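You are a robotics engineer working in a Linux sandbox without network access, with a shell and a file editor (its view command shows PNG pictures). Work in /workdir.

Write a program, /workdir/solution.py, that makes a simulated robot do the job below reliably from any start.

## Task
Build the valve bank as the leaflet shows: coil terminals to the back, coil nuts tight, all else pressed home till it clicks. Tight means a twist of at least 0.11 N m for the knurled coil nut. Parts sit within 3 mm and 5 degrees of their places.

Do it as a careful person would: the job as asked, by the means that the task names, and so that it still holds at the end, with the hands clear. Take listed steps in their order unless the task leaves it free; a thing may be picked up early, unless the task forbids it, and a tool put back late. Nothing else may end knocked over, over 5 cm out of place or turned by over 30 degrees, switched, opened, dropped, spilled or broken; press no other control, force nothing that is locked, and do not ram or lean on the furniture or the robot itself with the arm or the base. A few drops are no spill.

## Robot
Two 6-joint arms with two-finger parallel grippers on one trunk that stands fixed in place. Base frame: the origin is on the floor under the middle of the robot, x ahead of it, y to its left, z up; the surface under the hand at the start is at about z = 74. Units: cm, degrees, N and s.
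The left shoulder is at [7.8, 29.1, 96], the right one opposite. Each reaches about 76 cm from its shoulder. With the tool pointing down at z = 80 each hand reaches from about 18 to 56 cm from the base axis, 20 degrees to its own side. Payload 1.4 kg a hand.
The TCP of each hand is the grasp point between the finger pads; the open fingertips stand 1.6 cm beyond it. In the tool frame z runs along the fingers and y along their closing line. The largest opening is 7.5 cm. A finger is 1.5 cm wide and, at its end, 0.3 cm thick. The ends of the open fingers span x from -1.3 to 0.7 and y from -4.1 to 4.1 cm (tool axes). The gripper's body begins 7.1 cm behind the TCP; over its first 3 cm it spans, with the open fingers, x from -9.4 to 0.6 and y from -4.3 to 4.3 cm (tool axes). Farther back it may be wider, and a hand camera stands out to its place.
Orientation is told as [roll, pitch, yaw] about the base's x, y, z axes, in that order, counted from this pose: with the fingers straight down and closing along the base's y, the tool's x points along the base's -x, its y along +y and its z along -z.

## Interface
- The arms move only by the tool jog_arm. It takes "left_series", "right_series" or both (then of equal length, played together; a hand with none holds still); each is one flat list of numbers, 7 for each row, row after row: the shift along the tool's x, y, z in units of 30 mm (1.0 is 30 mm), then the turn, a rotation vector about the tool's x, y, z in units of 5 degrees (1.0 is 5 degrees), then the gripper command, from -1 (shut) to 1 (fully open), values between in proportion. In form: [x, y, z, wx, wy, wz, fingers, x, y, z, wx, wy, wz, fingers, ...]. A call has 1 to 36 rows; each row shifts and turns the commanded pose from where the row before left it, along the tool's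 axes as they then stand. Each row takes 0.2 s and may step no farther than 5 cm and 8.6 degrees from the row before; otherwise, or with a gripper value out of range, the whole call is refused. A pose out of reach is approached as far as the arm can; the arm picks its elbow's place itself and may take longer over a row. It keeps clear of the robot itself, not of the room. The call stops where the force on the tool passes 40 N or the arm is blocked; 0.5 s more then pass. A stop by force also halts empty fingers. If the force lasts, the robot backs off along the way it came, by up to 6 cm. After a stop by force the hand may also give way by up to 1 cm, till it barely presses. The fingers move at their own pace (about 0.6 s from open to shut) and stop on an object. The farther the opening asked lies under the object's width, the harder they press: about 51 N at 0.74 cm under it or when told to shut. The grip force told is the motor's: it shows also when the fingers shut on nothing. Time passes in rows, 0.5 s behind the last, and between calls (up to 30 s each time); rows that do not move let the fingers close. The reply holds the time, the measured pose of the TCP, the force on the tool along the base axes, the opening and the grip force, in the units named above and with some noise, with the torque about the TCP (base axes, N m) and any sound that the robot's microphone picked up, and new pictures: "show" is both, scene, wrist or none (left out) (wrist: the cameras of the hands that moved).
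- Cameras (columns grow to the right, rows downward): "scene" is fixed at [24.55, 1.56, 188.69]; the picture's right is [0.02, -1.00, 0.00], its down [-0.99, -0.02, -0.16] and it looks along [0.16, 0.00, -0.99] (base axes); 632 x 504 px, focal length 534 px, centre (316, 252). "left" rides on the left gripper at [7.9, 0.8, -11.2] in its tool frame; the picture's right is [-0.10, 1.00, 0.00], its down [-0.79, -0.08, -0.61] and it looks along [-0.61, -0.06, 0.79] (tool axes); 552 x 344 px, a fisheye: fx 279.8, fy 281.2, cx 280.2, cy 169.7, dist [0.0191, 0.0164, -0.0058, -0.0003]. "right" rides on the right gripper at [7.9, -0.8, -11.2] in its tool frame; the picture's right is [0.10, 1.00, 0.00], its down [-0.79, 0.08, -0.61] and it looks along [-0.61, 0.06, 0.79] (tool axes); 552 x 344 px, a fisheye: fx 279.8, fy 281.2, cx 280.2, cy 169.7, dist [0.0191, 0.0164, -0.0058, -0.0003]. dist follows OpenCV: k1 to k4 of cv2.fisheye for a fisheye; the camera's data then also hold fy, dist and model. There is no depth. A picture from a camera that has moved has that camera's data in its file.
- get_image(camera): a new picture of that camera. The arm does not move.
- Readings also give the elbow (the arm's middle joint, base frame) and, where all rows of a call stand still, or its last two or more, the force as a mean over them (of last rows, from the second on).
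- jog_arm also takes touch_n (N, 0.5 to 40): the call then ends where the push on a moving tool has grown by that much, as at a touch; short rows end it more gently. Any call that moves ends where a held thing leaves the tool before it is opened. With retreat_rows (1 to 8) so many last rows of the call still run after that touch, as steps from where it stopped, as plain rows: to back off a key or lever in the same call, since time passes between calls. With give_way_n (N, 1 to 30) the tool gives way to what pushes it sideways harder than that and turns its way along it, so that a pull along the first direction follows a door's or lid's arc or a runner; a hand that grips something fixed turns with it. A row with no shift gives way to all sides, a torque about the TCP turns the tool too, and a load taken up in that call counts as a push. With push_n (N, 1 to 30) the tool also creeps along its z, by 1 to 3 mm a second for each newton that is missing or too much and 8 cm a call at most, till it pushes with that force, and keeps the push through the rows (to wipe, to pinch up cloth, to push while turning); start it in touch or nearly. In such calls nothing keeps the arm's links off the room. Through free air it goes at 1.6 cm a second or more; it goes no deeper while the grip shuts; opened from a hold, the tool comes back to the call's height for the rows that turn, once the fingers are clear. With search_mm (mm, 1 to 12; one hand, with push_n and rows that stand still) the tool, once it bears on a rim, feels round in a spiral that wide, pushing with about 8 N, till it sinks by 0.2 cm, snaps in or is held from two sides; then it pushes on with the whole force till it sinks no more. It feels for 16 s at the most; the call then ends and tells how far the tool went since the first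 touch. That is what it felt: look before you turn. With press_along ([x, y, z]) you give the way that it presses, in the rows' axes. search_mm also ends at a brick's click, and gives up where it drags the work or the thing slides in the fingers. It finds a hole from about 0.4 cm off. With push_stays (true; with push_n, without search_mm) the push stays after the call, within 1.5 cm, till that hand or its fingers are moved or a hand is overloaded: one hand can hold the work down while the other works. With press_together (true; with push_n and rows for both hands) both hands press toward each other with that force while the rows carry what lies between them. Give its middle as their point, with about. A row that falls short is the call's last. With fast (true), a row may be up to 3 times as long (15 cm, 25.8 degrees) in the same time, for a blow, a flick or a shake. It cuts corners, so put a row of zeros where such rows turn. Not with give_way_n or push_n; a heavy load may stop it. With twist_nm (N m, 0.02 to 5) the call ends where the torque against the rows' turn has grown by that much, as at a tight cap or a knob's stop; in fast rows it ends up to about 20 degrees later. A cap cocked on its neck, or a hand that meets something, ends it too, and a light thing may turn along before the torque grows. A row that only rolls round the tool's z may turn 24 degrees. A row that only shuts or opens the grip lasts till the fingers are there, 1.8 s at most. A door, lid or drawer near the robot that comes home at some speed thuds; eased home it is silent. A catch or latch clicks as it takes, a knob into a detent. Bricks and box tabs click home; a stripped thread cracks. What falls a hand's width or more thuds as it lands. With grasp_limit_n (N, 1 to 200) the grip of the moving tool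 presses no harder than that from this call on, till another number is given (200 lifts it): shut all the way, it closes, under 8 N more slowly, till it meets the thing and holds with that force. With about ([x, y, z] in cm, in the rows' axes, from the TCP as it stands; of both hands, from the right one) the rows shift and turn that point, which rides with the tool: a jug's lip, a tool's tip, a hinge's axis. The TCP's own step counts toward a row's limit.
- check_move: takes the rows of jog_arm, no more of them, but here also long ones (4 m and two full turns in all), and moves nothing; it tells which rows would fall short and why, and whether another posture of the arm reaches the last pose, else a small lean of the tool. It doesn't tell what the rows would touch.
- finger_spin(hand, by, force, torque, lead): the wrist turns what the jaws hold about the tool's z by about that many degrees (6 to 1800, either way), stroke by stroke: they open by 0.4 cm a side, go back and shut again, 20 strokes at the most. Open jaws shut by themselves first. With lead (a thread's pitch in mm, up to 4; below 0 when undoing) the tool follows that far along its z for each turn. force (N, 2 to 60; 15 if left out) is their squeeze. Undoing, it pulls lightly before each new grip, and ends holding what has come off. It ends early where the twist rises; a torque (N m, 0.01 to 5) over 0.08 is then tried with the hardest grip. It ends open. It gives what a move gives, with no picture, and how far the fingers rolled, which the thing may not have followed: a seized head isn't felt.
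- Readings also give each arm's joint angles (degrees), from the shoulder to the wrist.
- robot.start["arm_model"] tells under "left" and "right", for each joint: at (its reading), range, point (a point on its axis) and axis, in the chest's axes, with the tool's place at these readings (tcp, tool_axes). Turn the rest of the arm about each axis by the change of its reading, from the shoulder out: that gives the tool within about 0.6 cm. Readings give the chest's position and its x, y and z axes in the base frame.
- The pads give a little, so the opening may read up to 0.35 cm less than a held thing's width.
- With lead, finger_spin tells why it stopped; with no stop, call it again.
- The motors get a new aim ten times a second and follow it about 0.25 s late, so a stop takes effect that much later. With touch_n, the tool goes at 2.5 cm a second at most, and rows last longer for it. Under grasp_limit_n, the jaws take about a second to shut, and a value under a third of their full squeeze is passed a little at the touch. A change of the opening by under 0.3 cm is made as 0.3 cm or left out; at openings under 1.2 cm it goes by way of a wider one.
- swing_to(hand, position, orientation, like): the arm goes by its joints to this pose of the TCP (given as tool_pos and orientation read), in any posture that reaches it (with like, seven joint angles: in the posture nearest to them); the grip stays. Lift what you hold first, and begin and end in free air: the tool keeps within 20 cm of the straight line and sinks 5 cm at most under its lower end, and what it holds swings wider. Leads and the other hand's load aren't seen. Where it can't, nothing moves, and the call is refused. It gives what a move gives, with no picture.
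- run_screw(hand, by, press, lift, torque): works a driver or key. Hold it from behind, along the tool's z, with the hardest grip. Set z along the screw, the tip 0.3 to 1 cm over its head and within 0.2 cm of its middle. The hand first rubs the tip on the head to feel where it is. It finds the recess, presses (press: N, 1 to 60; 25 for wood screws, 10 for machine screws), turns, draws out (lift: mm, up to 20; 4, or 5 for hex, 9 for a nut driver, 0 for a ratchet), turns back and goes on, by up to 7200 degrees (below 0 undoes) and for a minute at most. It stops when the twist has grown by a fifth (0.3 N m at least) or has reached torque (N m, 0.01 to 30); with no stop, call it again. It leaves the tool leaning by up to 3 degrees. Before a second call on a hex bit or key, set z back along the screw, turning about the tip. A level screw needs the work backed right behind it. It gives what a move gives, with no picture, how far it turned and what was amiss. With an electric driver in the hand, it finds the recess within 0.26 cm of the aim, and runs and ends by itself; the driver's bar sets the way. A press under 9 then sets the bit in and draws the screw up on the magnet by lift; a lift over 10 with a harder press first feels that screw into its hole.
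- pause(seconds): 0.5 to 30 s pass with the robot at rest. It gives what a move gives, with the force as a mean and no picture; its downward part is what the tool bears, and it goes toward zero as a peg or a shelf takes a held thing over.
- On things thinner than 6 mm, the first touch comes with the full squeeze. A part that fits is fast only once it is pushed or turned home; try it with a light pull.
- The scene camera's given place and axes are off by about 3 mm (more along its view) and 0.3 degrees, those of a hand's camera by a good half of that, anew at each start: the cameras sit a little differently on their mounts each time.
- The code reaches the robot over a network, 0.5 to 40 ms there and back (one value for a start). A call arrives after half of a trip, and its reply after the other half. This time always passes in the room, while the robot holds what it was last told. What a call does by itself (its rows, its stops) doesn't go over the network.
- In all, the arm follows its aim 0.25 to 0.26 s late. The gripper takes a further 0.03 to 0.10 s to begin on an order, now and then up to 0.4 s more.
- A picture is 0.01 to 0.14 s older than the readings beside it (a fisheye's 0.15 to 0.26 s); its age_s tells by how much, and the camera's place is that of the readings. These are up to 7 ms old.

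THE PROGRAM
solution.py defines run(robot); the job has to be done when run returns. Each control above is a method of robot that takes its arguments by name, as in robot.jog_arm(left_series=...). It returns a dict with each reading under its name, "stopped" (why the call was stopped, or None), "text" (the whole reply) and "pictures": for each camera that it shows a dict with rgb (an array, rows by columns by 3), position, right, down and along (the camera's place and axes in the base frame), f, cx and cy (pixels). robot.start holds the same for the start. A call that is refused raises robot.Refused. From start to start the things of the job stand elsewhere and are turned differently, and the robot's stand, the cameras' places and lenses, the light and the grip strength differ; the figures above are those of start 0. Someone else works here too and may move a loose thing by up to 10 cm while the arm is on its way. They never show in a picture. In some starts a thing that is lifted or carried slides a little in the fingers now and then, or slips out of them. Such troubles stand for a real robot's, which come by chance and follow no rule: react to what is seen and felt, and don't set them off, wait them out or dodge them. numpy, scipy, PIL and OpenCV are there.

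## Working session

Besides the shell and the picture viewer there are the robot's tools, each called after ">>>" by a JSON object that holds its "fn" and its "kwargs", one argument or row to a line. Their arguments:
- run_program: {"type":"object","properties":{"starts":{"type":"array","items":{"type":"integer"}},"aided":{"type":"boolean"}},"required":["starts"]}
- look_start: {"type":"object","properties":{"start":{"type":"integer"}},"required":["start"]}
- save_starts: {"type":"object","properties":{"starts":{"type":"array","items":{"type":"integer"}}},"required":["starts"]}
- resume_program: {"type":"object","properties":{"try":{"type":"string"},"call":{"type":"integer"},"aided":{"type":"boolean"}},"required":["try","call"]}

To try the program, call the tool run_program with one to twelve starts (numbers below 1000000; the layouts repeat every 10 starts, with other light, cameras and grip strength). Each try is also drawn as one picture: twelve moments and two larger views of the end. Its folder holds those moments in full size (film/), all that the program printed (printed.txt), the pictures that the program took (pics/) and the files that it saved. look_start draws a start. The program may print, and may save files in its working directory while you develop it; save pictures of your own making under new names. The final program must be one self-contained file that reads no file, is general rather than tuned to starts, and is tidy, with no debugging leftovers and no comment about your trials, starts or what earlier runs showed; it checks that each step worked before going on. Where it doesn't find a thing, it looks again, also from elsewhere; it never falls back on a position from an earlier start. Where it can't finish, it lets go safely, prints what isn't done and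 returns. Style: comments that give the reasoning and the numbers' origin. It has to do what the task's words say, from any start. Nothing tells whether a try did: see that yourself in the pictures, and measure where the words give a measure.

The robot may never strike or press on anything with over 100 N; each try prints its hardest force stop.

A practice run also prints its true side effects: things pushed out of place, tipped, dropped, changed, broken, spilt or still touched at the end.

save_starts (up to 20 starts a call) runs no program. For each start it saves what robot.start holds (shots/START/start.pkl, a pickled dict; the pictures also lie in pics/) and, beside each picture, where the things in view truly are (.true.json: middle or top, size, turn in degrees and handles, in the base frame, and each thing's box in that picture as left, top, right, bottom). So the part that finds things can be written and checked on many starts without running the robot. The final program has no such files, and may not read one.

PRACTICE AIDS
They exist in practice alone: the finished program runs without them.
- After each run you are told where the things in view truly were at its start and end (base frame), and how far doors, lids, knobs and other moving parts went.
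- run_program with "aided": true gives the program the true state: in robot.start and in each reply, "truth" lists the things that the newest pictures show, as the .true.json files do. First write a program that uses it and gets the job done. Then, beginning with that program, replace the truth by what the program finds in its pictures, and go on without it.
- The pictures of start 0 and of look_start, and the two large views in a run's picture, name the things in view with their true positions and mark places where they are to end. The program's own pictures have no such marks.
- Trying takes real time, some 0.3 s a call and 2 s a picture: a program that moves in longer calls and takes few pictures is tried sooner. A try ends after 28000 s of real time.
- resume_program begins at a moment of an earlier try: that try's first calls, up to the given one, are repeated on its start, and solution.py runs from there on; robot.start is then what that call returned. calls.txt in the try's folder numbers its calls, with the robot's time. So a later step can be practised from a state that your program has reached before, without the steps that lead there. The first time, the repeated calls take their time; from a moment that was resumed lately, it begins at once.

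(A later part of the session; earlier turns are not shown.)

```bash
cd /workdir; cat src/f_room.py src/g_plan.py
```

```text
# ---------------------------------------------------------------- the bench
CELL, CORNER, CELLS = 0.2, np.array([-10.0, -110.0]), (550, 1000)      # the height map's grid


def cells(points):
    index = np.clip((points[..., :2] - CORNER) / CELL + 0.5, 0, np.array(CELLS) - 1).astype(int)
    return index[..., 0], index[..., 1]


def height_map(things):
    """The top of the bench and of these things, cell by cell."""
    out = np.full(CELLS, TABLE, np.float32)
    for thing in things:
        rim = cells(carry(thing.pose, thing.kind.solid.points))
        i, j = np.mgrid[rim[0].min():rim[0].max() + 1, rim[1].min():rim[1].max() + 1].reshape(2, -1)
        eyes = np.column_stack([CORNER[0] + i * CELL, CORNER[1] + j * CELL, np.full(len(i), 150.0)])
        drop = thing.kind.solid.cast(carry(inverse(thing.pose), eyes), np.tile(-thing.pose[2, :3], (len(i), 1)))[0]
        out[i, j] = np.maximum(out[i, j], 150 - drop)
    return out


def widened(heights, margin):
    size = 2 * int(round(margin / CELL)) + 1
    return cv2.dilate(heights, cv2.getStructuringElement(cv2.MORPH_ELLIPSE, (size, size)))


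class Thing:
    """Something on the bench, with its best known pose."""

    def __init__(self, kind, place):
        self.kind, self.pose = kind, place

    @property
    def middle(self):
        return carry(self.pose, self.kind.solid.middle)


def shapes(things):
    return [(thing.kind.solid, thing.pose) for thing in things]


class Bench:
    """What lies where. The manifold, as the scene camera first shows it, fixes the frame for both arms."""

    def __init__(self, picture):
        # The bench is 80 by 120 cm, with the manifold near its middle and square to it.
        finder = Finder(picture, [], lambda p: (np.abs(p[..., 0] - 54) < 36) & (np.abs(p[..., 1] + 8) < 50))
        _, match, place = finder.search(MANIFOLD, (50, -8), 20, yaws=np.arange(-15, 16, 3))
        for _ in range(2):
            fit = Fit(picture, [(MANIFOLD.solid, place)], [], place[:3, 3], spread(1, 1, 0.01, 0.01, 0.01, 3), reach=8)
            place = fit.motion @ place
        if match < 1 or fit.share < 0.5:
            raise Snag("the manifold is not in sight")
        self.manifold = Thing(MANIFOLD, place)
        self.fixed, self.built, self.loose, self.mirages = [self.manifold], [], [], []
        self.floor = height_map(self.fixed)

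    def covers(self, points):
        return (np.abs(points[..., 0] - 54) < 36) & (np.abs(points[..., 1] - self.manifold.pose[1, 3]) < 59)

    def things(self, *but):
        return [thing for thing in self.fixed + self.built + self.loose if thing not in but]

    def search(self, finder, kind, spot, reach, rests=None):
        """As Finder.search, on the bench and on whatever else near the spot could bear a part."""
        found = []
        for level in np.unique(self.floor[cells(lattice(spot, 1.5, 1.5))].round(1)) if kind is not RACK else [TABLE]:
            score, match, place = finder.search(kind, spot, reach, rests, level=level)
            borne = kind is RACK or abs(self.floor[cells(carry(place, kind.solid.middle))] - level) < 0.2
            found.append((score * (1 if borne else 0.6), match, place))
        return max(found, key=lambda f: f[0])

    def find(self, finder, kind, count, centre, reach):
        """Adds up to so many things of a kind that a picture shows within reach of a spot."""
        spots = finder.seeds(kind, centre, reach)[:5 * count + 2]
        found = [self.search(finder, kind, spot, 1 + kind.solid.radius / 3) for spot in spots]
        for _, match, place in sorted(found, key=lambda f: -f[0]):
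            thing = Thing(kind, place)
            taken = [t for t in self.things() + self.mirages if t.kind is kind]
            if count and match > 0.35 and all(norm(t.middle - thing.middle) > 1.7 for t in taken):
                log('   found',kind.name,thing.middle,round(match,2),np.argmax(-kind.downs@place[2,:3])) #DEBUG
                slack = spread(0.3, 0.3, 0.01, 0.01, 0.01, 4)
                thing.pose = Fit(finder.picture, shapes([thing]), finder.known, thing.middle, slack, 4, 1.5).motion @ place
                (self.fixed if kind is RACK else self.loose).append(thing)
                count -= 1

    def survey(self, picture, wanted):
        """Finds the leaflet, the rack and the wanted kinds anew, big ones first so that they explain their pixels."""
        centre = self.manifold.pose[:3, 3]
        finder = Finder(picture, shapes([self.manifold] + self.built), self.covers)
        leaflet = finder.search(LEAFLET, centre + [28, 0, 0], 16, yaws=np.arange(-12, 13, 3))[2]
        self.fixed, self.loose = [self.manifold, Thing(LEAFLET, leaflet), Thing(PLATFORM, np.eye(4))], []
        for kind in [RACK] + sorted(dict.fromkeys(wanted), key=lambda k: -k.bulk):
            finder.known = shapes(self.things())
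            self.floor = height_map([t for t in self.fixed + self.built if t.kind in (MANIFOLD, RACK, PLATE, *VALVES)])
            self.find(finder, kind, max(wanted.count(kind), 1), centre + [4, 0, 0], 60)

# ---------------------------------------------------------------- grips
# Spots on a finger's inner face (tool x, z) that may meet a part, and a price for lying near the edge.
PADS = [(0.2, 1.25, 2.5), (-0.1, 1.1, 1.2), (-0.35, 0.9, 1.2), (-0.15, 0.6, 0.4), (-0.5, 0.1, 0.0)]
ROUND = np.arange(0.0, 360, 15)


class Grips:
    """The ways to hold a kind of part, as poses of the tool in the part's frame.

    Each family is a closing axis, a width, the points to grip, a price, and whether the part can be fitted so held.
    """

    def __init__(self, *families):
        rows = []
        for axis, width, points, price, fits in families:
            across = unit(np.cross(axis, EZ if abs(axis[2]) < 0.5 else EY))
            for sign, point, (x, z, edge) in itertools.product((1, -1), points, PADS):
                frame = pose(np.column_stack([across, sign * axis, np.cross(across, sign * axis)]), point)
                rows += [(tool, point, width, price + edge, fits) for tool in frame @ spin(EY, np.arange(0.0, 360, 10)) @ shift(-x, 0, -z)]
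        self.tools, self.points, self.widths, self.prices, self.fits = map(np.array, zip(*rows))


def stem_grips(width, heights, length):
    return Grips((EY, width, [(0, 0, z) for z in heights], 0, True), (EZ, length, [(0, 0, length / 2)], 3, False))


VALVE_GRIPS = Grips((EY, 2.2, [(-0.2, 0, 1.8)], 0, True), (EY, 2.2, [(-2.4, 0, 2.0), (2.4, 0, 2.0)], 5, False),
                    (EZ, BODY, [(-1.3, 0, 1.4)], 0, False), (EZ, BODY, [(-2.7, y, 1.4) for y in both(0.3)], 4, False),
                    (EX, 0.78, [(TUBE, 0, 4.3), (TUBE, 0, 5.0)], 1, False),
                    *[(axis, 0.78, [(TUBE, 0, 4.6)], 5, False) for axis in unit(np.array([(1, 1, 0), (1, -1, 0)]))])
GRIPS = {PLATE: Grips((EY, 2.2, [(0, 0, 1.1)], 0, True), (EY, 2.2, [(-2.4, 0, 1.1), (2.4, 0, 1.1)], 5, False),
                      (EZ, 1.78, [(x, 0, 0.9) for x in (-2.4, 0, 2.4)], 2, False)),
         COIL_KIND: Grips((EY, 2.14, [(0, 0, 1.6)], 0, True), (EZ, 2.52, [(0, 0, 1.3)], 2, False)),
         NUT_KIND: Grips((EY, 2.05, [(0, 0, 0.65), (0, 0, 0.85)], 0, True), (EZ, NUT, [(0, 0, 0.6)], 2, False)),
         STOPPER: stem_grips(1.26, [2.05], 2.8), SILENCER: stem_grips(1.72, [2.9], 4.6),
         NIPPLE: stem_grips(1.7, [2.3], 4.85), GAUGE: Grips((EY, 3.9, [(0, 0, 3.25)], 0, True)),
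         **dict.fromkeys(VALVES, VALVE_GRIPS)}


def hand_points():
    """Points round the fingers' rims (x, z, thickness), and on the gripper's body, its motor and the camera."""
    corners = np.array([(0.63, -5.1, 2.3), (0.63, -1.1, 0.67), (0.58, 1.6, 0.3), (-0.3, 1.6, 0.3), (-0.63, 1.46, 0.3),
                        (-2.52, -1.1, 0.67), (-4.87, -5.1, 2.3)])
    rim = np.vstack([np.linspace(a, b, int(norm(b - a) / 0.65) + 1, endpoint=False) for a, b in zip(corners, corners[1:])])
    blocks = [((-9.4, 0.8), both(4.6), (-10, -7.0)), ((-6, 0.6), both(4.3), (-7.0, -5.1)), ((-8.6, -0.2), both(4.2), (-21, -12)),
              ((6.3, 9.5), both(2.4), (-12.9, -9.7)), ((2, 5), both(1.5), (-13, -11))]
    body = []
    for block in blocks:
        grid = np.stack(np.meshgrid(*[np.linspace(a, b, int((b - a) / 2.3) + 2) for a, b in block]), axis=-1).reshape(-1, 3)
        body.append(grid[np.isclose(grid[:, :, None], block).any(axis=(1, 2))])
    return rim, np.vstack(body)


FINGER_RIM, HAND_BODY = hand_points()


def finger_points(tools, widths, gaps, swept=True):
    """Points of both fingers, opened by a gap a side; if swept, also where they pass as they shut."""
    x, z, thick = FINGER_RIM.T
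    gaps = np.broadcast_to(gaps, widths.shape)[:, None]
    inner = 0 * thick + (0.1 if swept else gaps) + 0 * gaps
    y = widths[:, None] / 2 + np.hstack([inner, (inner + gaps + thick) / 2, gaps + thick])
    y = np.hstack([y, -y])
    return carry(tools, np.stack([np.tile(x, 6) + 0 * y, y, np.tile(z, 6) + 0 * y], axis=-1))


def lowest_tip(tools):
    """Height of the fingers' lowest corner, for level closing lines."""
    return carry(tools, [(0.58, 0, 1.6), (-0.3, 0, 1.6)])[..., 2].min(axis=-1)


def headroom(heights, points):
    return (points[..., 2] - heights[cells(points)]).min(axis=-1)


class Space:
    """Prices for tool poses among some things; the hand comes and goes vertically, so a height map serves."""

    def __init__(self, things, support):
        heights = height_map(things)
        # What is no higher than the part's support may be touched; the rest needs a margin from above too.
        self.near = [(widened(heights + 0.6 * m * (heights > support + 0.1), m), price) for m, price in ((0.2, 0), (0.4, 3), (0.8, 1))]
        self.far = [(widened(heights, m) + 0.8 * m, price) for m, price in ((0.8, 0), (1.4, 3), (2.4, 0.7))]

    def price(self, arm, tools, widths, gaps):
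        q = arm.joints_for(tools)
        room = arm.room(q)
        # Best are a slight lean toward the camera, which then sees the part well, and joints far from their ends.
        lean = np.degrees(np.arcsin(np.clip(-tools[:, 2, 0], -1, 1)))
        # A nearly straight elbow magnifies the aim's scatter and the friction in the force reading.
        out = np.maximum(1 - room / 15, 0) ** 2 * 4 + np.maximum(60 - q[:, 2], 0) ** 2 / 220 + ((lean - 10) / 30) ** 2
        out = np.where(room > 1, out, np.inf)
        live = np.flatnonzero(room > 1)
        for some in np.array_split(live, len(live) // 3000 + 1):
            for maps, points in ((self.near, finger_points(tools[some], widths[some], gaps[some])), (self.far, carry(tools[some], HAND_BODY))):
                where = cells(points)
                for heights, price in maps:
                    out[some] += np.where((points[..., 2] < heights[where]).any(axis=1), price or np.inf, 0)
        return out


def underside(kind, place):
    return carry(place, kind.solid.points)[:, 2].min()


@functools.lru_cache(None)
def usable(kind, up):
    """The grips that come from above, close about level and miss the part, when this way of its frame is up."""
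    grips, up = GRIPS[kind], unit(np.array(up, float))
    slant = np.abs(grips.tools[:, :3, 1] @ up)
    some = np.flatnonzero((grips.tools[:, :3, 2] @ up < -0.3) & (slant < (0.3 if kind.round else 0.1)))
    keep = []
    for g in some:
        points = np.vstack([finger_points(grips.tools[[g]], grips.widths[[g]], 0.25, False)[0], carry(grips.tools[g], HAND_BODY)])
        points = points[norm(np.cross(points - kind.solid.middle, up)) < kind.solid.radius]
        keep.append(not len(points) or np.isinf(kind.solid.cast(points - 0.3 * up, np.tile(up, (len(points), 1)))[0]).all())
    return some[np.array(keep, bool)]


class Options:
    """Every way for either arm to hold a part at any of some poses, with its price.

    skews tilt and turn the hand off the part's faces, in degrees; the shutting fingers then right the part.
    """

    def __init__(self, arms, space, kind, places, gaps=(0.7,), skews=((0, 0),)):
        grips, low, rows = GRIPS[kind], underside(kind, places[0]), []
        pairs = [(k, g) for k, place in enumerate(places) for g in usable(kind, tuple(place[2, :3].round(2)))]
        k, g = np.array(pairs, int).reshape(-1, 2).T
        square, centre = places[k] @ grips.tools[g], carry(places[k], grips.points[g, None])[:, 0]
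        for tilt, yaw in skews:
            about = pose(turn(tilt * unit(np.cross(square[:, :3, 1], EZ)) + yaw * EZ), centre)
            tools = about @ shift(-centre) @ square
            some = np.flatnonzero(lowest_tip(tools) > low - 0.02)
            for (a, arm), gap_ in itertools.product(enumerate(arms), gaps):
                wide = np.full(len(some), gap_ + 0.02 * (abs(tilt) + abs(yaw)))
                price = space.price(arm, tools[some], grips.widths[g[some]], wide)
                price += 3 * (gap_ < 0.5) + 0.25 * (abs(tilt) + abs(yaw)) + 8 * np.abs(square[some, 2, 1])
                rows += [(a, k[i], g[i], w, p, tools[i], bool(tilt or yaw)) for i, w, p in zip(some, wide, price) if p < np.inf]
        columns = list(zip(*rows)) or [()] * 7
        self.arm, self.place, self.grip = [np.array(c, int) for c in columns[:3]]
        self.gap, self.price, self.tool, self.skewed = [np.array(c) for c in columns[3:]]
        self.places, self.size = places, (len(arms), len(grips.tools))

    def by_grip(self, extra=0.0):
        """The lowest price for each arm and grip."""
        out = np.full(self.size, np.inf)
        np.minimum.at(out, (self.arm, self.grip), self.price + extra)
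        return out

    def best(self, arm, grip, extra=0.0):
        return np.argmin(np.where((self.arm == arm) & (self.grip == grip), self.price + extra, np.inf))


def alike(kind, place):
    """The poses that a round part cannot be told apart in."""
    return place @ spin(EZ, ROUND if kind.round else ROUND[:1])


def swept(prices, count):
    """The worst price met from each of the ROUND places on through so many more, clockwise."""
    return np.max([np.roll(prices, k, axis=-1) for k in range(count + 1)], axis=0)


def free_spots(things, radius, count):
    """Well spread spots near the robot where a part can be set down with the most room round it."""
    free = ndimage.distance_transform_edt(height_map(things) < TABLE + 0.1) * CELL - radius
    spots = np.stack(np.meshgrid(np.arange(28, 45.0), np.arange(-48, 44.0), [TABLE]), axis=-1).reshape(-1, 3)
    room = free[cells(spots)]
    merit, out = np.where(room > 0.8, np.minimum(room, 5) - 0.05 * np.abs(spots[:, 0] - 36) - 0.03 * np.abs(spots[:, 1]), -np.inf), []
    while len(out) < count and merit.max() > -np.inf:
        out.append(spots[merit.argmax()])
        merit[norm(spots - out[-1]) < 7] = -np.inf
    return out


def pick_options(arms, others, thing, skewed=False):
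    skews = list(itertools.product((0, 13, -13), (0, 18, -18))) if skewed else [(0, 0)]
    space = Space(others, underside(thing.kind, thing.pose))
    return Options(arms, space, thing.kind, alike(thing.kind, thing.pose), (0.7, 0.35), skews)


def pick_price(arms, others, thing):
    picks = pick_options(arms, others, thing)
    return (picks.price + GRIPS[thing.kind].prices[picks.grip]).min(initial=np.inf)


class Plan:
    """The cheapest chain of grips from the bench to a part's seat, setting it down on the way where need be."""

    STEP = 14.0         # the price of one more setting down and picking up

    def __init__(self, bench, arms, thing, step):
        self.arms, self.thing, self.others, self.grips = arms, thing, bench.things(thing), GRIPS[thing.kind]
        seats = alike(thing.kind, step.start)
        ends = Options(arms, Space(self.others, step.support), thing.kind, seats, (0.6, 0.35))
        table = np.full(ends.size + (len(seats),), np.inf)
        # Fingertips that reach nearly down to the seat would take the push off the part.
        low = 8 * np.maximum(step.support + 0.5 - lowest_tip(ends.tool.reshape(-1, 4, 4)), 0)
        np.minimum.at(table, (ends.arm, ends.grip, ends.place), ends.price + low)
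        self.finish = swept(table, step.run).min(axis=-1) + np.where(self.grips.fits, 0, np.inf)
        self.stops, self.onward, self.put = None, None, np.full(self.finish.shape, np.inf)

    def add_stops(self):
        """Prices setting the part down, at any free spot, yaw and way up, by what it then takes to finish."""
        kind, now = self.thing.kind, self.thing.pose
        rest = np.argmax(-kind.downs @ now[2, :3])
        rests = sorted({0, rest}) if rest < kind.usual else range(len(kind.rests))
        places, states, risks = [], [], []
        for spot, k in itertools.product(free_spots(self.others, kind.solid.radius, 10 if len(rests) < 3 else 5), rests):
            same = kind.round and abs(kind.rests[k][2, 2]) > 0.99
            states += list(len(places) + np.arange(len(ROUND)) * (not same))
            places += list(shift(spot) @ spin(EZ, ROUND) @ kind.rests[k])
            risks += [0.04 * norm(spot - now[:3, 3]) + 8 * (k >= kind.usual)] * len(ROUND)
        stops = self.stops = Options(self.arms, Space(self.others, TABLE), kind, np.array(places))
        state, risk = np.array(states)[stops.place], np.array(risks)[stops.place]
        for _ in range(4):
            value = np.full(len(places), np.inf)
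            rest_of_way = np.minimum(self.finish, self.put)[stops.arm, stops.grip]
            np.minimum.at(value, state, stops.price + self.grips.prices[stops.grip] + rest_of_way)
            self.onward = value[state] + risk + self.STEP
            self.put = stops.by_grip(self.onward)

    def choose(self, favour=lambda picks: 0, aside=False):
        """How to pick the part up where it lies now: the options, the best one's index, and whether it goes home.

        With aside it is to be set down in any case. Gives None where no hand can take it.
        """
        for stage in range(aside, 3):
            if stage == 1 and self.stops is None:
                self.add_stops()
            if stage != 1 or aside:
                picks = pick_options(self.arms, self.others, self.thing, skewed=stage == 2)
            if not len(picks.price):
                continue
            home = np.where(picks.skewed | aside, np.inf, self.finish[picks.arm, picks.grip])
            total = picks.price + self.grips.prices[picks.grip] + np.minimum(home, self.put[picks.arm, picks.grip])
            best = np.argmin(total + favour(picks))
            if total[best] < self.STEP + 2 if stage == 0 else picks.price[best] < 9 and total[best] < np.inf:
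                break
        if not len(picks.price) or total[best] == np.inf:
            return None
        self.total=total[best] #DEBUG
        return picks, best, home[best] <= self.put[picks.arm[best], picks.grip[best]]
```

```bash
cd /workdir; cat src/h_hand.py
```

```text
# ---------------------------------------------------------------- the hands
LOOSE = spread(0.3, 0.3, 0.02, 0.2, 0.2, 6)             # how far a part at rest may be from where it is thought
SEATED = spread(0.05, 0.05, 0.04, 1.0, 0.5, 0.7)
EXACT = spread(0.01, 0.01, 0.01, 0.03, 0.03, 0.03)
FINGERTIP = np.array([0.2, 0, 1.6])
PITCH = 0.125                                           # cm that a nut sinks in a turn, as the pictures show


def resting(kind, place, level):
    """The pose at rest on this level that is nearest to a measured one."""
    down = -place[2, :3]
    if kind.round:
        place = place @ spin(EZ, np.degrees(np.arctan2(down[1], down[0])))
    rest = kind.rests[np.argmax(-kind.downs @ place[2, :3])]
    twist = place[:3, :3] @ rest[:3, :3].T
    yaw = np.degrees(np.arctan2(twist[1, 0] - twist[0, 1], twist[0, 0] + twist[1, 1]))
    return shift(*carry(place, kind.solid.middle)[:2], level) @ spin(EZ, yaw) @ rest


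def tip_poses(spot):
    """Tool poses, by lean and ROUND yaw, whose fingertips reach down to a spot."""
    tools = spin(EZ, ROUND) @ DOWN @ spin(EY, -np.arange(-20.0, 51, 5))[:, None] @ shift(-FINGERTIP)
    tools[..., :3, 3] += spot - np.multiply.outer(lowest_tip(tools), EZ)
    return tools


class Hand(Arm):
    """An arm that knows the bench and what it holds."""

    def __init__(self, robot, side):
        super().__init__(robot, side)
        self.bench, self.thing, self.calibrated = None, None, False
        self.held, self.pinch, self.clarity = None, None, 0.0       # the part's pose and gripped point in the tool

    def own_shapes(self):
        """What of the hand and its load can hide things from its camera."""
        load = [(self.thing.kind.solid, self.tool @ self.held)] if self.thing else []
        return [(finger_shape(self.width), self.tool), (RAIL, self.tool)] + load

    def check_load(self):
        if self.thing and self.width < 0.3:
            self.thing = None
            raise Snag("the part slipped out of the fingers")

    def prices(self, space, tools, width, gap_):
        """Space.price for any array of tool poses."""
        flat = tools.reshape(-1, 4, 4)
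        return space.price(self, flat, np.full(len(flat), width), np.full(len(flat), gap_)).reshape(tools.shape[:-2])

    # -- going about

    def route(self, goal, opening, margin):
        """Joint postures up from here, and over and down to a goal posture, as low over the bench as is safe."""
        things = self.bench.things(self.thing) if self.bench else []
        # Whatever someone else may have moved is no higher than a standing valve.
        heights = np.maximum(widened(height_map(things), margin + 0.4) + margin, TABLE + TIP + 0.5)
        points = np.vstack([HAND_BODY, *finger_points(np.eye(4), np.array([self.width, opening or self.width]), 0.0)]
                           + ([carry(self.held, self.thing.kind.solid.points[::5]) + [0, 0, 1]] if self.thing else []))

        def above(q):
            tool = self.true_pose(q)
            ups = shift(np.outer(np.arange(0, 0.99 - min(headroom(heights, carry(tool, points)), 0)), EZ)) @ tool
            column = self.joints_for(ups)[1:]
            return np.vstack([q, column[np.cumprod(self.room(column) > -2).astype(bool)]])

        up, down = above(self.q), above(goal)[::-1]
        over = np.linspace(up[-1], down[0], int(np.abs(down[0] - up[-1]).max() / 4) + 2)
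        # Where the straight way in the joints is too low, the shoulder lifts the whole arm over it.
        lifts = np.arange(0, 70, 1.5)
        low = headroom(heights, carry(self.true_pose(over[:, None] - lifts[:, None] * np.eye(6)[1]), points)) < -0.3
        need = (low * (lifts + 1.5)).max(axis=1)
        over[:, 1] -= np.minimum(np.maximum.accumulate(need), np.maximum.accumulate(need[::-1])[::-1])
        return np.vstack([up[2::2], over[:1]]), np.vstack([over[1:], down[1::2], goal])

    def travel(self, goal, opening=None, margin=1.6):
        """Goes to a tool pose or posture. Friction alone can trip the force stop, so a stop is tried again."""
        goal = goal if goal.ndim == 1 else self.joints_for(goal)
        if self.room(goal) < -5:
            raise Snag("out of reach")
        for tries in range(3):
            up, onward = self.route(goal, opening, margin + tries)
            self.follow(up, 2.0 / (1 + tries))
            if not self.halted:
                self.follow(onward, 3.5 / (1 + tries), grip=None if opening is None else opening / 3.75 - 1)
            self.check_load()
            if not self.halted:
                return
        raise Snag("the arm was stopped on its way")

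    def rise(self, height):
        self.follow(self.line(self.raised(self.true_pose(self.q), height)), 1.5)

    def park(self):
        goal = PARK * [self.outward, 1, 1, 1, 1, 1]
        if np.abs(self.q - goal).max() > 6:
            self.travel(goal, margin=3.0)

    def view(self, centre, height, yaw, lean):
        """A picture of a spot from above, turned by yaw from the way that the arm reaches out."""
        facing = np.degrees(np.arctan2(*(centre - self.base)[1::-1]))
        tool = shift(centre + height * EZ) @ spin(EZ, facing + yaw) @ shift(-8, 0, 0) @ DOWN @ spin(EY, -lean)
        nearer = shift(np.outer(np.arange(25.0), unit((self.base - centre) * [1, 1, 0]))) @ tool
        self.travel(nearer[np.argmax(self.room(self.solve(nearer)) > 8)], 7.5, 3.0)
        return self.look()

    def calibrate(self):
        """Looks at its own fingers and at the manifold from three sides, which fixes most of the arm's unknowns."""
        for height, yaw, lean in ((14, 0, 10), (12, 45, 25), (12, -45, 20)):
            picture = self.view(self.bench.manifold.pose[:3, 3] + [0, 8 * self.outward, 0], height, yaw, lean)
            self.observe(picture, self.own_shapes()[:1], self.own_shapes()[1:], self.tool[:3, 3], 9 * EXACT, carried=True)
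            self.calibrated |= self.see_bank(picture)
        if not self.calibrated:
            raise Snag("the hand camera does not find the manifold")

    # -- looking

    def others(self, *but):
        return shapes(self.bench.things(self.thing, *but)) + self.own_shapes()

    def see_bank(self, picture):
        manifold = self.bench.manifold
        # The fit turns about the piece of the manifold that is nearest to the hand.
        centre = carry(manifold.pose, [0, np.clip(carry(inverse(manifold.pose), self.tool[:3, 3])[1], -15, 15), DECK])
        return self.observe(picture, shapes([manifold]), self.others(manifold), centre, EXACT, least=0.45) is not None

    def see_seat(self, picture, step):
        """The motion from where a step's seat should be to where the picture shows it, or None."""
        seen, hosts = self.see_bank(picture), [host.thing for host in step.hosts]
        fit = hosts and self.observe(picture, shapes(hosts), self.others(*hosts), hosts[0].pose[:3, 3], SEATED)
        return fit.motion if fit else np.eye(4) if seen else None

    def see_fitted(self, picture, step):
        """How far a part lies off its seat (cm and degrees), or None if it is not there."""
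        motion = self.see_seat(picture, step)
        if motion is None:
            return None
        best = 0.3, None
        for high in np.arange(0, min(step.depth, 1.3) + 0.1, 0.4):
            place = motion @ shift(0, 0, high) @ step.seat
            fit = Fit(picture, [(step.kind.solid, place)], self.others(step.thing), place[:3, 3], spread(0.07, 0.07, 0.2, 2, 2, 3), 4, 2)
            if fit.share > best[0] and fit.count > 20:
                best = fit.share, gap(motion @ step.seat if step.hosts else step.seat, fit.motion @ place)
                log('      fitted',step.name,high,fit.share,fit.count,best[1]); self.fits.append(fit) #DEBUG
        return best[1]

    def see_loose(self, picture, thing, reach):
        """Finds a part anew within reach of where it was; tells whether it is there."""
        kind, others = thing.kind, self.others(thing)
        level, place, guess = underside(kind, thing.pose), thing.pose, np.zeros(3)
        if reach:
            _, match, place = Finder(picture, others, self.bench.covers).search(kind, thing.middle, reach, level=level)
            guess = (carry(place, kind.solid.middle) - thing.middle) * [1, 1, 0]
            log('      find',kind.name,round(match,2),guess,np.argmax(-kind.downs@place[2,:3])) #DEBUG
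            # A part that lies about where it was thought serves as a landmark for the arm.
            if norm(guess) < 1.2:
                place = shift(-guess) @ place
            else:
                guess = guess * 1e-6
            if match < 0.2:
                return False
        fit = self.observe(picture, [(kind.solid, place)], others, carry(place, kind.solid.middle), LOOSE, guess)
        if fit is not None:
            thing.pose = resting(kind, fit.motion @ place, level)
        return fit is not None

    def see_held(self, picture, slack, slides=(0.0, 0.6, 1.2, 1.8, -0.5)):
        """Measures how the part lies in the fingers, also if it has slid or swung; slack is in the bench's axes."""
        self.check_load()
        solid, place, centre = self.thing.kind.solid, self.tool @ self.held, carry(self.tool, self.pinch)
        others = self.others()[:-1]
        # The pads leave it free only to slide along them and to turn about the closing line.
        pads = np.linalg.inv(spread(9, 0.04, 9, 0.5, 20, 0.5 if self.width > 1 else 5, axes=self.tool))
        down, best = unit(np.cross(self.tool[:3, 1], np.cross(self.tool[:3, 1], EZ))), (0.0, None, 0.0)
        for swing, slide in itertools.product((0, 12, -12, 25, -25), slides):
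            start = pose(turn(swing * self.tool[:3, 1]), centre + slide * down) @ shift(-centre) @ place
            doubt = slack + (spread(0.15, 0.15, 0.3, 4, 4, 4) if swing or slide else 0)
            fit = Fit(picture, [(solid, start)], others, centre, np.linalg.inv(np.linalg.inv(doubt) + pads), 8, 2)
            # A change has to match clearly better than no change.
            merit = fit.share * fit.count / (fit.count + 20) - 0.08 * bool(swing or slide)
            if merit > best[0]:
                best = merit, fit.motion @ start, fit.share
                log('      held',swing,slide,round(fit.share,2),fit.count,gap(place,best[1])); self.fits.append(fit) #DEBUG
            if best[2] > 0.85 * self.clarity:
                break
        if best[2] > 0.3:
            self.held, self.clarity = inverse(self.tool) @ best[1], max(best[2], 0.5)
        return best[2] > 0.3

    # -- picking up and setting down

    def grasp(self, thing, tool, point, width, gap_):
        """From above the part: goes down round a point of it, looks once more, shuts, and measures the hold."""
        level, offset = underside(thing.kind, thing.pose), inverse(thing.pose) @ tool
        pinch, before = carry(inverse(tool), point), thing.middle
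        self.follow(self.line(self.raised(tool, 2.8)), 2.0, grip=min((width + 2 * gap_) / 3.75 - 1, 1))
        if not self.see_loose(self.look(), thing, 0):
            raise Snag("the part is not where it was")
        goal = shift(thing.middle - before) @ tool
        self.poise(self.raised(goal, 1.8), pinch, 0.9, 0.3 * gap_ + 0.05, 3)
        self.poise(goal, pinch, 0.8, 0.14, 3)
        # Where the fingertips come close to the bench, they go on till they touch it, which tells the height best.
        air = finger_points(goal, np.array([width]), gap_, False)[..., 2].min() - level
        touched = air < 0.3
        self.lower(self.tool[2, 3] - goal[2, 3] + (air + 0.8 if touched else -0.05), pinch)
        low = finger_points(self.tool, np.array([self.width]), 0.0, False)[..., 2].min()
        log('      touch',touched,air,low-level) #DEBUG
        self.relax()
        self.shut()
        log('    grasp',thing.kind.name,'width',self.width,width,self.reply[self.side+'_finger_force'],gap(self.tool,goal)) #DEBUG
        if not width - 0.5 < self.width < width + 0.45:
            self.open(max(self.width, width) + 2 * gap_)
            raise Snag("the fingers missed the part")
        held = inverse(shift(0, 0, level - low if touched and low - level < 0.5 else 0) @ self.tool) @ thing.pose
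        # Shutting squares the part to the pads and centres it between them.
        centre, closing = carry(held @ inverse(thing.pose), point + thing.middle - before), (held @ offset)[:3, 1]
        self.thing, self.pinch, self.clarity = thing, centre * [1, 0, 1], 0.5
        self.held = pose(turn(np.degrees(np.cross(closing, EY))), self.pinch) @ shift(-centre) @ held
        self.see_held(self.look(), spread(0.3, 0.3, 0.04 if touched else 0.15, 1.5, 1.5, 5), [0.0])

    def let_go(self, gap_):
        self.relax()
        self.open(self.width + 0.1 + 2 * gap_)
        self.thing = None

    def set_down(self, place, tool, gap_):
        """Puts the part on a place, with the hand about at this tool pose."""
        thing = self.thing
        if thing.kind.round:
            roll = inverse(place) @ tool @ self.held
            place = place @ spin(EZ, np.degrees(np.arctan2(roll[1, 0] - roll[0, 1], roll[0, 0] + roll[1, 1])))
        self.travel(self.raised(place @ inverse(self.held), 2.5))
        self.see_held(self.look(), spread(0.08, 0.08, 0.3, 3, 3, 3))
        goal = place @ inverse(self.held)
        self.poise(goal, self.pinch, 0.8, 0.4, 4)
        self.lower(self.tool[2, 3] - goal[2, 3] + 1.0, self.pinch)
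        self.check_load()
        thing.pose = resting(thing.kind, self.tool @ self.held, TABLE)
        self.let_go(gap_)

    def put_away(self):
        """Sets the part down at a free spot, however it lies in the fingers."""
        kind, others = self.thing.kind, self.bench.things(self.thing)
        rests = np.vstack([alike(kind, rest) for rest in kind.rests])
        spots = shift(np.array(free_spots(others, kind.solid.radius, 6)))
        places = spots[:, None, None] @ spin(EZ, ROUND)[:, None] @ rests
        tools = places @ inverse(self.held)
        # Fingertips that stand out below the part leave it a little way to fall.
        fall = np.maximum(TABLE + 0.1 + np.abs(tools[..., 2, 1]) * (self.width / 2 + 1) - lowest_tip(tools), 0)
        tools[..., 2, 3] += fall
        prices = self.prices(Space(others, TABLE), tools, self.width, 0.7) + 10 * fall + 20 * np.abs(tools[..., 2, 1])
        prices += 8 * (np.arange(len(rests)) >= len(rests) * kind.usual / len(kind.rests))
        best = np.unravel_index(prices.argmin(), prices.shape)
        self.set_down(shift(0, 0, fall[best]) @ places[best], tools[best], 0.7)

    # -- fitting

    def way_in(self, space, step):
        """The pose, and the gap to open by, at which the part as it is really held is best put on its seat."""
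        seats, best = alike(step.kind, step.start), (np.inf, None, None)
        tools = seats @ inverse(self.held)
        # If the fingertips land up to 0.4 cm before the part is home, a push on its top does the rest.
        tools = shift(np.outer(np.clip(step.support + 0.1 - lowest_tip(tools), 0, 0.4), EZ)) @ tools
        for gap_, extra_price in ((0.6, 0), (0.35, 3), (0.15, 8)):
            prices = self.prices(space, tools, self.width, gap_) + extra_price
            prices = np.minimum(swept(prices, step.run), prices + 20)
            if prices.min() < best[0]:
                best = prices.min(), seats[prices.argmin()], gap_
        if best[0] == np.inf:
            raise Snag("the part sits askew in the fingers")
        return best[1:]

    def offer(self, step, nudge):
        """Lines the part up just above its seat and lowers it; gives the seat as last seen and the gap to open by."""
        space = Space(self.bench.things(self.thing), step.support)
        start, gap_ = self.way_in(space, step)
        entry = shift(nudge[0], nudge[1], step.seat[2, 3] + step.depth - start[2, 3])
        hover = self.over(entry @ start @ inverse(self.held), self.held[:3, 3], 2.3)
        if norm(gap(self.tool, hover)[:3]) > 2.5 or norm(gap(self.tool, hover)[3:]) > 10:
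            self.travel(hover)
        motion, sure = np.eye(4), False
        for k in range(6):
            picture, before = self.look(), self.held
            seen = self.see_seat(picture, step)
            motion = motion if seen is None else seen
            sure = self.see_held(picture, spread(0.05, 0.05, 0.3, 2, 2, 2)) and (sure or seen is not None)
            if norm(gap(before, self.held) / [1, 1, 1, 15, 15, 15]) > 0.35:
                gap_ = self.way_in(space, step)[1]
            goal, tip = entry @ motion @ start @ inverse(self.held), self.held[:3, 3]
            if not self.poise(goal, tip, 0.7, 0.07 if k < 2 else 0.1, 10 if step.kind.round else 0.8) and (sure or k):
                break
        if not sure:
            raise Snag("the part or its seat is not in sight")
        log('    entry',k,gap(entry@motion@start,self.tool@self.held)) #DEBUG
        self.lower(self.tool[2, 3] - goal[2, 3] + 1.2, tip)
        self.check_load()
        return motion @ step.seat, gap_

    def arc(self, axis, tool, angles):
        """Joint postures that swing a tool pose round a vertical axis, as far as the arm can follow."""
        path = self.joints_for(shift(axis) @ spin(EZ, angles) @ shift(-axis) @ tool)
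        return path[np.cumprod(self.room(path) > -1).astype(bool)]

    def twist(self, axis, angle, **options):
        """Turns what it grips clockwise, by the angle at most; tells how far it got."""
        before, path = self.tool, self.arc(axis, self.tool, np.linspace(0, -angle, int(angle / 7) + 2)[1:])
        if len(path):
            self.follow(path, **options)
        return -gap(before, self.tool)[5]

    def insert(self, step):
        """Puts the held part on its seat, lets go and draws back; tells whether it clicked."""
        thing, kind = self.thing, step.kind
        for nudge in ((0, 0), (0, 0), (0.15, 0), (-0.15, 0)):
            seat, gap_ = self.offer(step, nudge)
            tip = self.held[:3, 3]
            clicked = self.press(tip, {COIL_KIND: (4, 8, 8, 12), NUT_KIND: (3, 5)}.get(kind, (4, 8, 12, 16, 20, 24)))
            self.check_load()
            off = gap(seat, self.tool @ self.held)
            say('    pressed',step.name,clicked,off) #DEBUG
            if kind is NUT_KIND and norm(off[:2]) < 0.5:
                # The thread takes the nut within the first quarter turn.
                step.turned = self.twist(seat[:3, 3], 100, push=5, rest=2)
                break
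            if clicked or kind is COIL_KIND and off[2] < 1.5:
                break
            if kind not in (COIL_KIND, NUT_KIND) and off[2] < step.depth - 0.3:
                clicked = self.press(tip, [30])
                break
            self.relax()
            self.rise(2.0)
        else:
            raise Snag("the part does not find its seat")
        self.let_go(gap_)
        thing.pose, step.thing = step.seat, thing
        self.bench.loose.remove(thing)
        self.bench.built.append(thing)
        self.rise(np.clip(carry(step.start, kind.solid.middle * 2)[2] + 0.8 - lowest_tip(self.tool), 2.0, 3.5))
        return clicked

    def tap_pose(self, step):
        """The price and pose for pushing a part home with the shut fingertips."""
        top = (-0.2, 0, BODY) if step.kind in VALVES else (-1.15 * (step.kind is COIL_KIND), 0, 2 * step.kind.solid.middle[2])
        spot = carry(step.seat, top)
        tools = tip_poses(spot + 0.1 * EZ)
        prices = self.prices(Space(self.bench.things(), spot[2]), tools, 0.0, 0.0)
        return prices.min(), tools.reshape(-1, 4, 4)[prices.argmin()]

    def tap(self, step):
        """Pushes a part that stands proud home; tells whether it clicked."""
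        goal = self.tap_pose(step)[1]
        self.travel(self.over(goal, FINGERTIP, 3.5), 2.5)
        motion = self.see_seat(self.look(), step)
        goal = shift(0, 0, min(step.depth, 1.0)) @ (goal if motion is None else motion @ goal)
        self.shut()
        self.poise(goal, FINGERTIP, 0.7, 0.1, 10)
        self.lower(self.tool[2, 3] - goal[2, 3] + 1.5, FINGERTIP)
        clicked = self.press(FINGERTIP, (5, 10, 15, 20, 24, 30))
        self.relax()
        self.rise(3.0)
        self.open(4.5)
        return clicked

    def stroke_pose(self, step):
        """The price, starting pose and angle of the best stroke that turns a nut."""
        # The fingertips stay 0.35 cm above the coil, which leaves them 0.85 cm of the nut.
        tools = tip_poses(step.seat[:3, 3] + 0.35 * EZ)
        prices = self.prices(Space(self.bench.things(step.thing), step.support), tools, 2.05, 0.9)
        prices = np.array([swept(prices, count) + 60 / count for count in range(2, 12)])
        count, lean, yaw = np.unravel_index(prices.argmin(), prices.shape)
        return prices.min(), tools[lean, yaw], 15.0 * (count + 2)

    def tighten(self, step):
        """Runs a nut down stroke by stroke and pulls it tight.

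        Even a few N against the tube lever its valve over. So each grip is lined up with care and kept light,
        until the nut is nearly down; from then on a stroke ends at a twist well above the 0.11 N m asked.
        """
        _, start, span = self.stroke_pose(step)
        say('    stroke',_,span,np.degrees(np.arcsin(-start[2,0])),np.degrees(np.arctan2(-start[0,1],start[1,1]))) #DEBUG
        self.travel(self.over(start, FINGERTIP, 2.0), 3.8)
        motion, misses, stops = np.eye(4), 0, 0
        for _ in range(int(3600 / span) + 6):
            high = max(step.depth - step.turned / 360 * PITCH, 0)
            step.thing.pose = shift(0, 0, high) @ step.seat
            seen = self.see_seat(self.look(), step)
            motion = motion if seen is None else seen
            axis = carry(motion, step.seat[:3, 3])
            goal = shift(axis - step.seat[:3, 3] + max(high - 0.25, 0) * EZ) @ start
            self.poise(goal, FINGERTIP, 0.6, 0.15, 10)
            self.lower(max(self.tool[2, 3] - goal[2, 3] - 0.05, 0), FINGERTIP)
            self.relax()
            turned, last, self.heard = 0.0, high < 0.04, ""
            e0=gap(goal,self.tool) #DEBUG
            if -0.3 < self.tool[2, 3] - goal[2, 3] < 0.4:
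                self.shut(200 if last else 12)
            if 1.7 < self.width < 2.2:
                w0=self.width #DEBUG
                turned = self.twist(axis, span, push=1.5, **({"twist_nm": 0.25} if last else {}))
                stops = stops + 1 if "torque" in self.halted and (turned < 15 or not stops) else int("torque" in self.halted)
                step.turned += turned * (self.width > 1.7)
            misses = misses + 1 if self.width < 1.7 or self.width > 2.2 else 0
            log('    stroke',round(high,2),e0[:3],'turned',turned,'z',self.tool[2,3]-goal[2,3],self.width,stops,self.heard,[x[1:] for x in truths(self.reply,axis,2) if 'nut' in x[0]]) #DEBUG
            self.relax()
            self.open(3.8)
            if stops >= 2 or misses >= 3 or "pop" in self.heard:
                break
            # The open fingers go back a little higher, so that they clear the coil.
            back = np.linspace(-turned, 0, int(abs(turned) / 7) + 2)
            self.follow(self.arc(axis, self.over(goal, FINGERTIP, 0.8), back))
        step.thing.pose = step.seat
        self.rise(2.0)
        if stops < 2:
            raise Snag("the nut does not come tight")
```

```bash
cd /workdir; cat src/i_job.py; cat dev/rec.py dev/mk.sh dev/lg.sh
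```

```text
# ---------------------------------------------------------------- the job

class Step:
    """One part of the leaflet: its place on the manifold, how deep it goes in (cm), and the steps that it sits on."""

    def __init__(self, name, kind, place, depth, *hosts):
        self.name, self.kind, self.place, self.depth, self.hosts = name, kind, place, depth, hosts
        self.thing, self.done, self.turned = None, False, 0.0
        # A nut is let go on the tip of its tube, after a first twist of 4 times 15 degrees at least.
        self.run = 4 if kind is NUT_KIND else 0
        self.seat = self.start = self.support = None

    def locate(self, manifold):
        self.seat = manifold @ self.place
        self.start = shift(0, 0, self.depth * (self.kind is NUT_KIND)) @ self.seat
        self.support = self.seat[2, 3] + self.depth * (self.kind in (STOPPER, SILENCER, NIPPLE, GAUGE))


def leaflet_steps():
    """The parts in the leaflet's order."""
    *valves, plate = [Step(kind.name, kind, shift(0.08, y, DECK), PIN) for kind, y in zip(VALVES + [PLATE], STATIONS)]
    coils = [Step("coil on the " + v.name, COIL_KIND, v.place @ shift(TUBE, 0, BODY), TIP - BODY, v) for v in valves]
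    nuts = [Step("nut on the " + v.name, NUT_KIND, c.place @ shift(0, 0, COIL), TIP - BODY - COIL, v, c)
            for v, c in zip(valves, coils)]
    stoppers = [Step("stopper in the " + v.name, STOPPER, v.place @ shift(FRONT_PORT, 0, BODY - 1.08), 1.08, v)
                for v in valves[2:]]
    # In each pair of end ports the back one comes first, since the hand comes in from the front.
    ends = [Step(name, kind, shift(back * END_PORT[0], left * END_PORT[1], DECK - 1.25), 1.25) for name, kind, back, left in
            (("back silencer", SILENCER, 1, -1), ("front silencer", SILENCER, -1, -1), ("gauge", GAUGE, 1, 1), ("nipple", NIPPLE, -1, 1))]
    return valves + [plate] + coils + nuts + stoppers + ends


class Job:
    """Works through the leaflet. One hand works at a time, while the other waits at the side."""

    def __init__(self, robot):
        self.robot, self.steps, self.bench = robot, leaflet_steps(), None
        self.hands = [Hand(robot, side) for side in ("left", "right")]
        self.failed = []            # tool poses at which a grip went wrong
        for hand in self.hands:
            hand.reset_aim()

    def use(self, hand):
        self.hands[hand is self.hands[0]].park()
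        if not hand.calibrated:
            hand.calibrate()
        return hand

    def handiest(self, price_for):
        """The hand with the lowest price, or the one that is already out if it is nearly as good."""
        prices = [price_for(hand)[0] + 3 * (abs(hand.q[0]) > PARK[0] - 6) for hand in self.hands]
        if min(prices) == np.inf:
            raise Snag("neither hand can get there")
        return self.use(self.hands[np.argmin(prices)])

    # -- finding

    def survey(self):
        for hand in self.hands:
            hand.park()
        data = self.robot.get_image(camera="scene") #DEBUG
        REC.append(dict(tag='survey',t=self.hands[0].reply['time'],side='scene',pic=small(data['pictures']['scene']),truth=data.get('truth'))); log('    look',len(REC)-1,'survey') #DEBUG
        picture = Picture(data["pictures"]["scene"])
        if self.bench is None:
            self.bench = Bench(picture)
            for hand in self.hands:
                hand.bench = self.bench
            for step in self.steps:
                step.locate(self.bench.manifold.pose)
        self.bench.survey(picture, [step.kind for step in self.steps if not step.thing])

    def hunt(self, kind):
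        """Goes over the bench with the hand cameras for a part that the scene camera does not show."""
        for x, y in itertools.product((46, 64, 30), (8, -8, 28, -28, 46, -46)):
            centre, hand = np.array([x, y, TABLE]), self.use(self.hands[y < 0])
            picture = hand.view(centre, 16, 0, 5)
            self.bench.find(Finder(picture, hand.others(), self.bench.covers), kind, 1, centre, 12)
            if self.at_hand(kind):
                return
        raise Snag("it is nowhere to be seen")

    def at_hand(self, kind):
        return [thing for thing in self.bench.loose if thing.kind is kind]

    # -- fetching

    def approach(self, plan, aside):
        """Brings a hand over the part and has a close look, till the best grip is the one that the hand is set for."""
        thing, hand = plan.thing, None

        def favour(picks):
            price = sum(4.0 * (norm(picks.tool[:, :3, 3] - tool[:3, 3]) < 3) * (norm(turn_of(inverse(tool) @ picks.tool)) < 25)
                        for tool in self.failed)
            if hand is None:
                return price
            return price + 1.5 * (picks.arm != self.hands.index(hand)) + np.minimum(norm(turn_of(inverse(hand.tool) @ picks.tool)) / 20, 2)

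        for _ in range(5):
            choice = plan.choose(favour, aside)
            if choice is None:
                return None
            picks, best, _ = choice
            tool = picks.tool[best]
            say('   pick',thing.kind.name,'LR'[picks.arm[best]],thing.middle,'lean',np.degrees(np.arcsin(-tool[2,0])),'yaw',np.degrees(np.arctan2(-tool[0,1],tool[1,1])),'w',plan.grips.widths[picks.grip[best]],'$',picks.price[best],plan.total,choice[2],picks.skewed[best],quiet=True) #DEBUG
            if hand is self.hands[picks.arm[best]] and norm(turn_of(inverse(hand.tool) @ tool)) < 20:
                return choice
            hand = self.use(self.hands[picks.arm[best]])
            hand.travel(hand.raised(tool, 4.5), 7.5)
            TAG[0]='pick '+thing.kind.name #DEBUG
            picture = hand.look()
            if norm(thing.middle - self.bench.manifold.middle) < 25:
                hand.see_bank(picture)
            if not hand.see_loose(picture, thing, 2.0):
                # What a close look twice fails to show was a glint or a shadow in the scene picture.
                if any(norm(tool[:3, 3] - other[:3, 3]) < 3 for other in self.failed):
                    self.bench.mirages.append(thing)
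                self.failed.append(tool)
                raise Snag("the part is not where it was")
        raise Snag("the looks at the part do not agree")

    def fetch(self, thing, step, aside=False):
        """Picks a part up, setting it down and gripping it anew until a hand holds it as its seat needs.

        With aside it is only taken to a free spot. Gives the hand, or None if no hand can take the part.
        """
        plan = Plan(self.bench, self.hands, thing, step)
        for _ in range(6):
            choice = self.approach(plan, aside)
            if choice is None:
                return None
            picks, best, home = choice
            hand, grip = self.hands[picks.arm[best]], picks.grip[best]
            self.failed.append(picks.tool[best])
            hand.grasp(thing, picks.tool[best], carry(picks.places[picks.place[best]], plan.grips.points[grip]),
                       plan.grips.widths[grip], picks.gap[best])
            self.failed.pop()
            if home:
                return hand
            TAG[0]='put' #DEBUG
            stop = plan.stops.best(picks.arm[best], grip, plan.onward)
            hand.set_down(plan.stops.places[plan.stops.place[stop]], plan.stops.tool[stop], plan.stops.gap[stop])
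            if aside:
                return hand
        raise Snag("no grip suits the seat")

    def step_for(self, kind):
        return next(step for step in self.steps if step.kind is kind and not step.thing)

    def bring_forward(self):
        """Moves parts to a free spot that the growing bank would put out of the hands' reach."""
        for thing in [t for t in self.bench.loose if norm(t.middle - self.bench.manifold.middle) < 30]:
            last = max(k for k, step in enumerate(self.steps) if step.kind is thing.kind)
            others = self.bench.things(thing)
            bank = [Thing(step.kind, step.seat) for step in self.steps[:last] if not step.thing]
            later = pick_price(self.hands, others + bank, thing)
            if later > 9 and later > pick_price(self.hands, others, thing) + 3:
                say('== early',thing.kind.name,thing.middle,later) #DEBUG
                self.fetch(thing, self.step_for(thing.kind), aside=True)

    def make_way(self, thing):
        """For a part that no hand can take: moves a neighbour that is in the way."""
        for other in sorted(self.bench.loose, key=lambda t: norm(t.middle - thing.middle))[1:5]:
            if pick_price(self.hands, self.bench.things(thing, other), thing) < np.inf:
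                say('== blocker',other.kind.name,other.middle) #DEBUG
                if self.fetch(other, self.step_for(other.kind), aside=True):
                    return
        raise Snag("no hand can take it")

    # -- building

    def place(self, step):
        """Fetches a step's part and puts it on its seat; gives the hand and whether it clicked."""
        for _ in range(3):
            if not self.at_hand(step.kind):
                self.survey()
            if not self.at_hand(step.kind):
                self.hunt(step.kind)
            things = sorted(self.at_hand(step.kind), key=lambda t: norm(t.middle - step.seat[:3, 3])
                            + 30 * sum(norm(t.middle - tool[:3, 3]) < 3 for tool in self.failed))
            for thing in things:
                hand = self.fetch(thing, step)
                if hand:
                    TAG[0]='insert '+step.name #DEBUG
                    return hand, hand.insert(step)
            self.make_way(things[0])
        raise Snag("no hand can take it")

    def check(self, step, hand=None):
        """Measures how far a part is off its seat, from where a hand is or else from other sides; None if it is gone."""
        TAG[0]='check '+step.name #DEBUG
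        off = hand.see_fitted(hand.look(), step) if hand else None
        for yaw in (0, 35, -35):
            if off is None:
                hand = self.use(self.hands[int(step.seat[1, 3] < 0)])
                off = hand.see_fitted(hand.view(step.seat[:3, 3], 8, yaw, 25), step)
        say('    off',step.name,off,[x[1:] for x in truths(hand.reply,step.thing.middle,1.5) if step.kind.name.split()[0] in x[0]]) #DEBUG
        return off

    def secure(self, step, hand=None, clicked=False):
        """Sees to it that a part that is on its seat is home, or tight."""
        for _ in range(3):
            off = self.check(step, hand)
            if off is None and not clicked:
                self.bench.built.remove(step.thing)
                step.thing = None
                raise Snag("the part is not on its seat")
            if step.kind is NUT_KIND and not clicked:
                hand = self.handiest(lambda h: h.stroke_pose(step))
                TAG[0]='screw' #DEBUG
                hand.tighten(step)
                clicked = True
            elif off is None or off[2] < (0.3 if clicked or step.kind is COIL_KIND else 0.15):
                return
            elif step.kind is NUT_KIND:
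                clicked = False
            else:
                hand = self.handiest(lambda h: h.tap_pose(step))
                clicked = hand.tap(step)
        raise Snag("the part does not go home")

    def recover(self):
        """Empties the hands and has a new look at the bench."""
        for hand in self.hands:
            try:
                hand.check_load()
                if hand.thing:
                    hand.put_away()
            except Snag:
                if hand.thing:
                    hand.let_go(0.7)
        self.survey()

    def attempt(self, name, tries, action):
        """Tries an action, with a fresh look after each mishap; tells whether it worked."""
        for k in range(tries):
            try:
                if k:
                    self.recover()
                action()
                return True
            except (Snag, self.robot.Refused) as snag:
                print(f"{name}: {snag}")
                log('SNAG',name,snag) #DEBUG
        return False

    def build(self):
        if not self.attempt("survey", 3, self.survey):
            return
        self.attempt("clearing the way", 3, self.bring_forward)
        for step in self.steps:
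            if SKIP(step): continue #DEBUG
            say('=====',step.name,self.hands[0].reply['time'],self.hands[1].reply['time'],round(time.time()-T0)); dump() #DEBUG
            if all(host.thing for host in step.hosts):
                step.done = self.attempt(step.name, 6, lambda: self.secure(step, *([] if step.thing else self.place(step))))
                if not step.done:
                    self.attempt("tidying", 2, self.recover)


def run(robot):
    job = Job(robot)
    try:
        job.build()
    finally:
        dump() #DEBUG
        for hand in job.hands:
            job.attempt("clearing the hands", 2, hand.park)
    missing = [step.name for step in job.steps if not step.done]
    print("Not done: " + ", ".join(missing) if missing else "The valve bank is built.")

import pickle, time, os, sys
np.set_printoptions(precision=2,suppress=True,linewidth=200)
REC=[]; LAGS=[]
TAG=['']
LOGF=[None]
def log(*a):
    if LOGF[0] is None: LOGF[0]=open('log.txt','w',buffering=1)
    print(*[round(float(x),2) if isinstance(x,(float,np.floating)) else x for x in a],file=LOGF[0])
def say(*a,quiet=True):
    log(*a)
    if not quiet: print(*[round(float(x),2) if isinstance(x,(float,np.floating)) else x for x in a])
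def small(p): return {**p,'rgb':cv2.imencode('.jpg',p['rgb'],[1,97,cv2.IMWRITE_JPEG_SAMPLING_FACTOR,cv2.IMWRITE_JPEG_SAMPLING_FACTOR_444])[1].tobytes()}
def dump():
    pickle.dump([{**r,'fits':[dict(pixels=f.edges.pixels.astype('f4'),matched=f.matched.astype('f2'),share=f.share) for f in r.get('fits',[]) if hasattr(f,'edges')]} for r in REC],open('rec.pkl','wb'))
    pickle.dump(LAGS,open('lags.pkl','wb'))
def extra(reply):
    return [l for l in reply['text'].split('\n') if not l.startswith(('time','left_','right_','chest','left j','right j','stops so far'))]
def truths(reply,near,r=2.5):
    T=reply.get('truth'); T=T['things'] if isinstance(T,dict) else T
    return [(x['name'],x['centre'],x['yaw'],x['tilt']) for x in T or [] if norm(np.array(x['centre'])-near)<r]
T0=time.time()


def SKIP(step): return time.time()-T0>1800
#!/bin/bash
cd /workdir; cat src/*.py dev/rec.py "$@" > solution.py; python3 -m py_compile solution.py
#!/bin/bash
# lg.sh RUN 'from' 'to' [grep -v pattern]
sed -n "/===== $2/,/===== ${3:-zzz}/p" /workdir/runs/$1/log.txt | grep -v "${4:-poise\|pulse\|obs \|held \|look \|found \|fitted\|press [0-9]}" | sed 's/; the commanded pose is now the measured one//; s/  */ /g' | cut -c1-${W:-190}
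```

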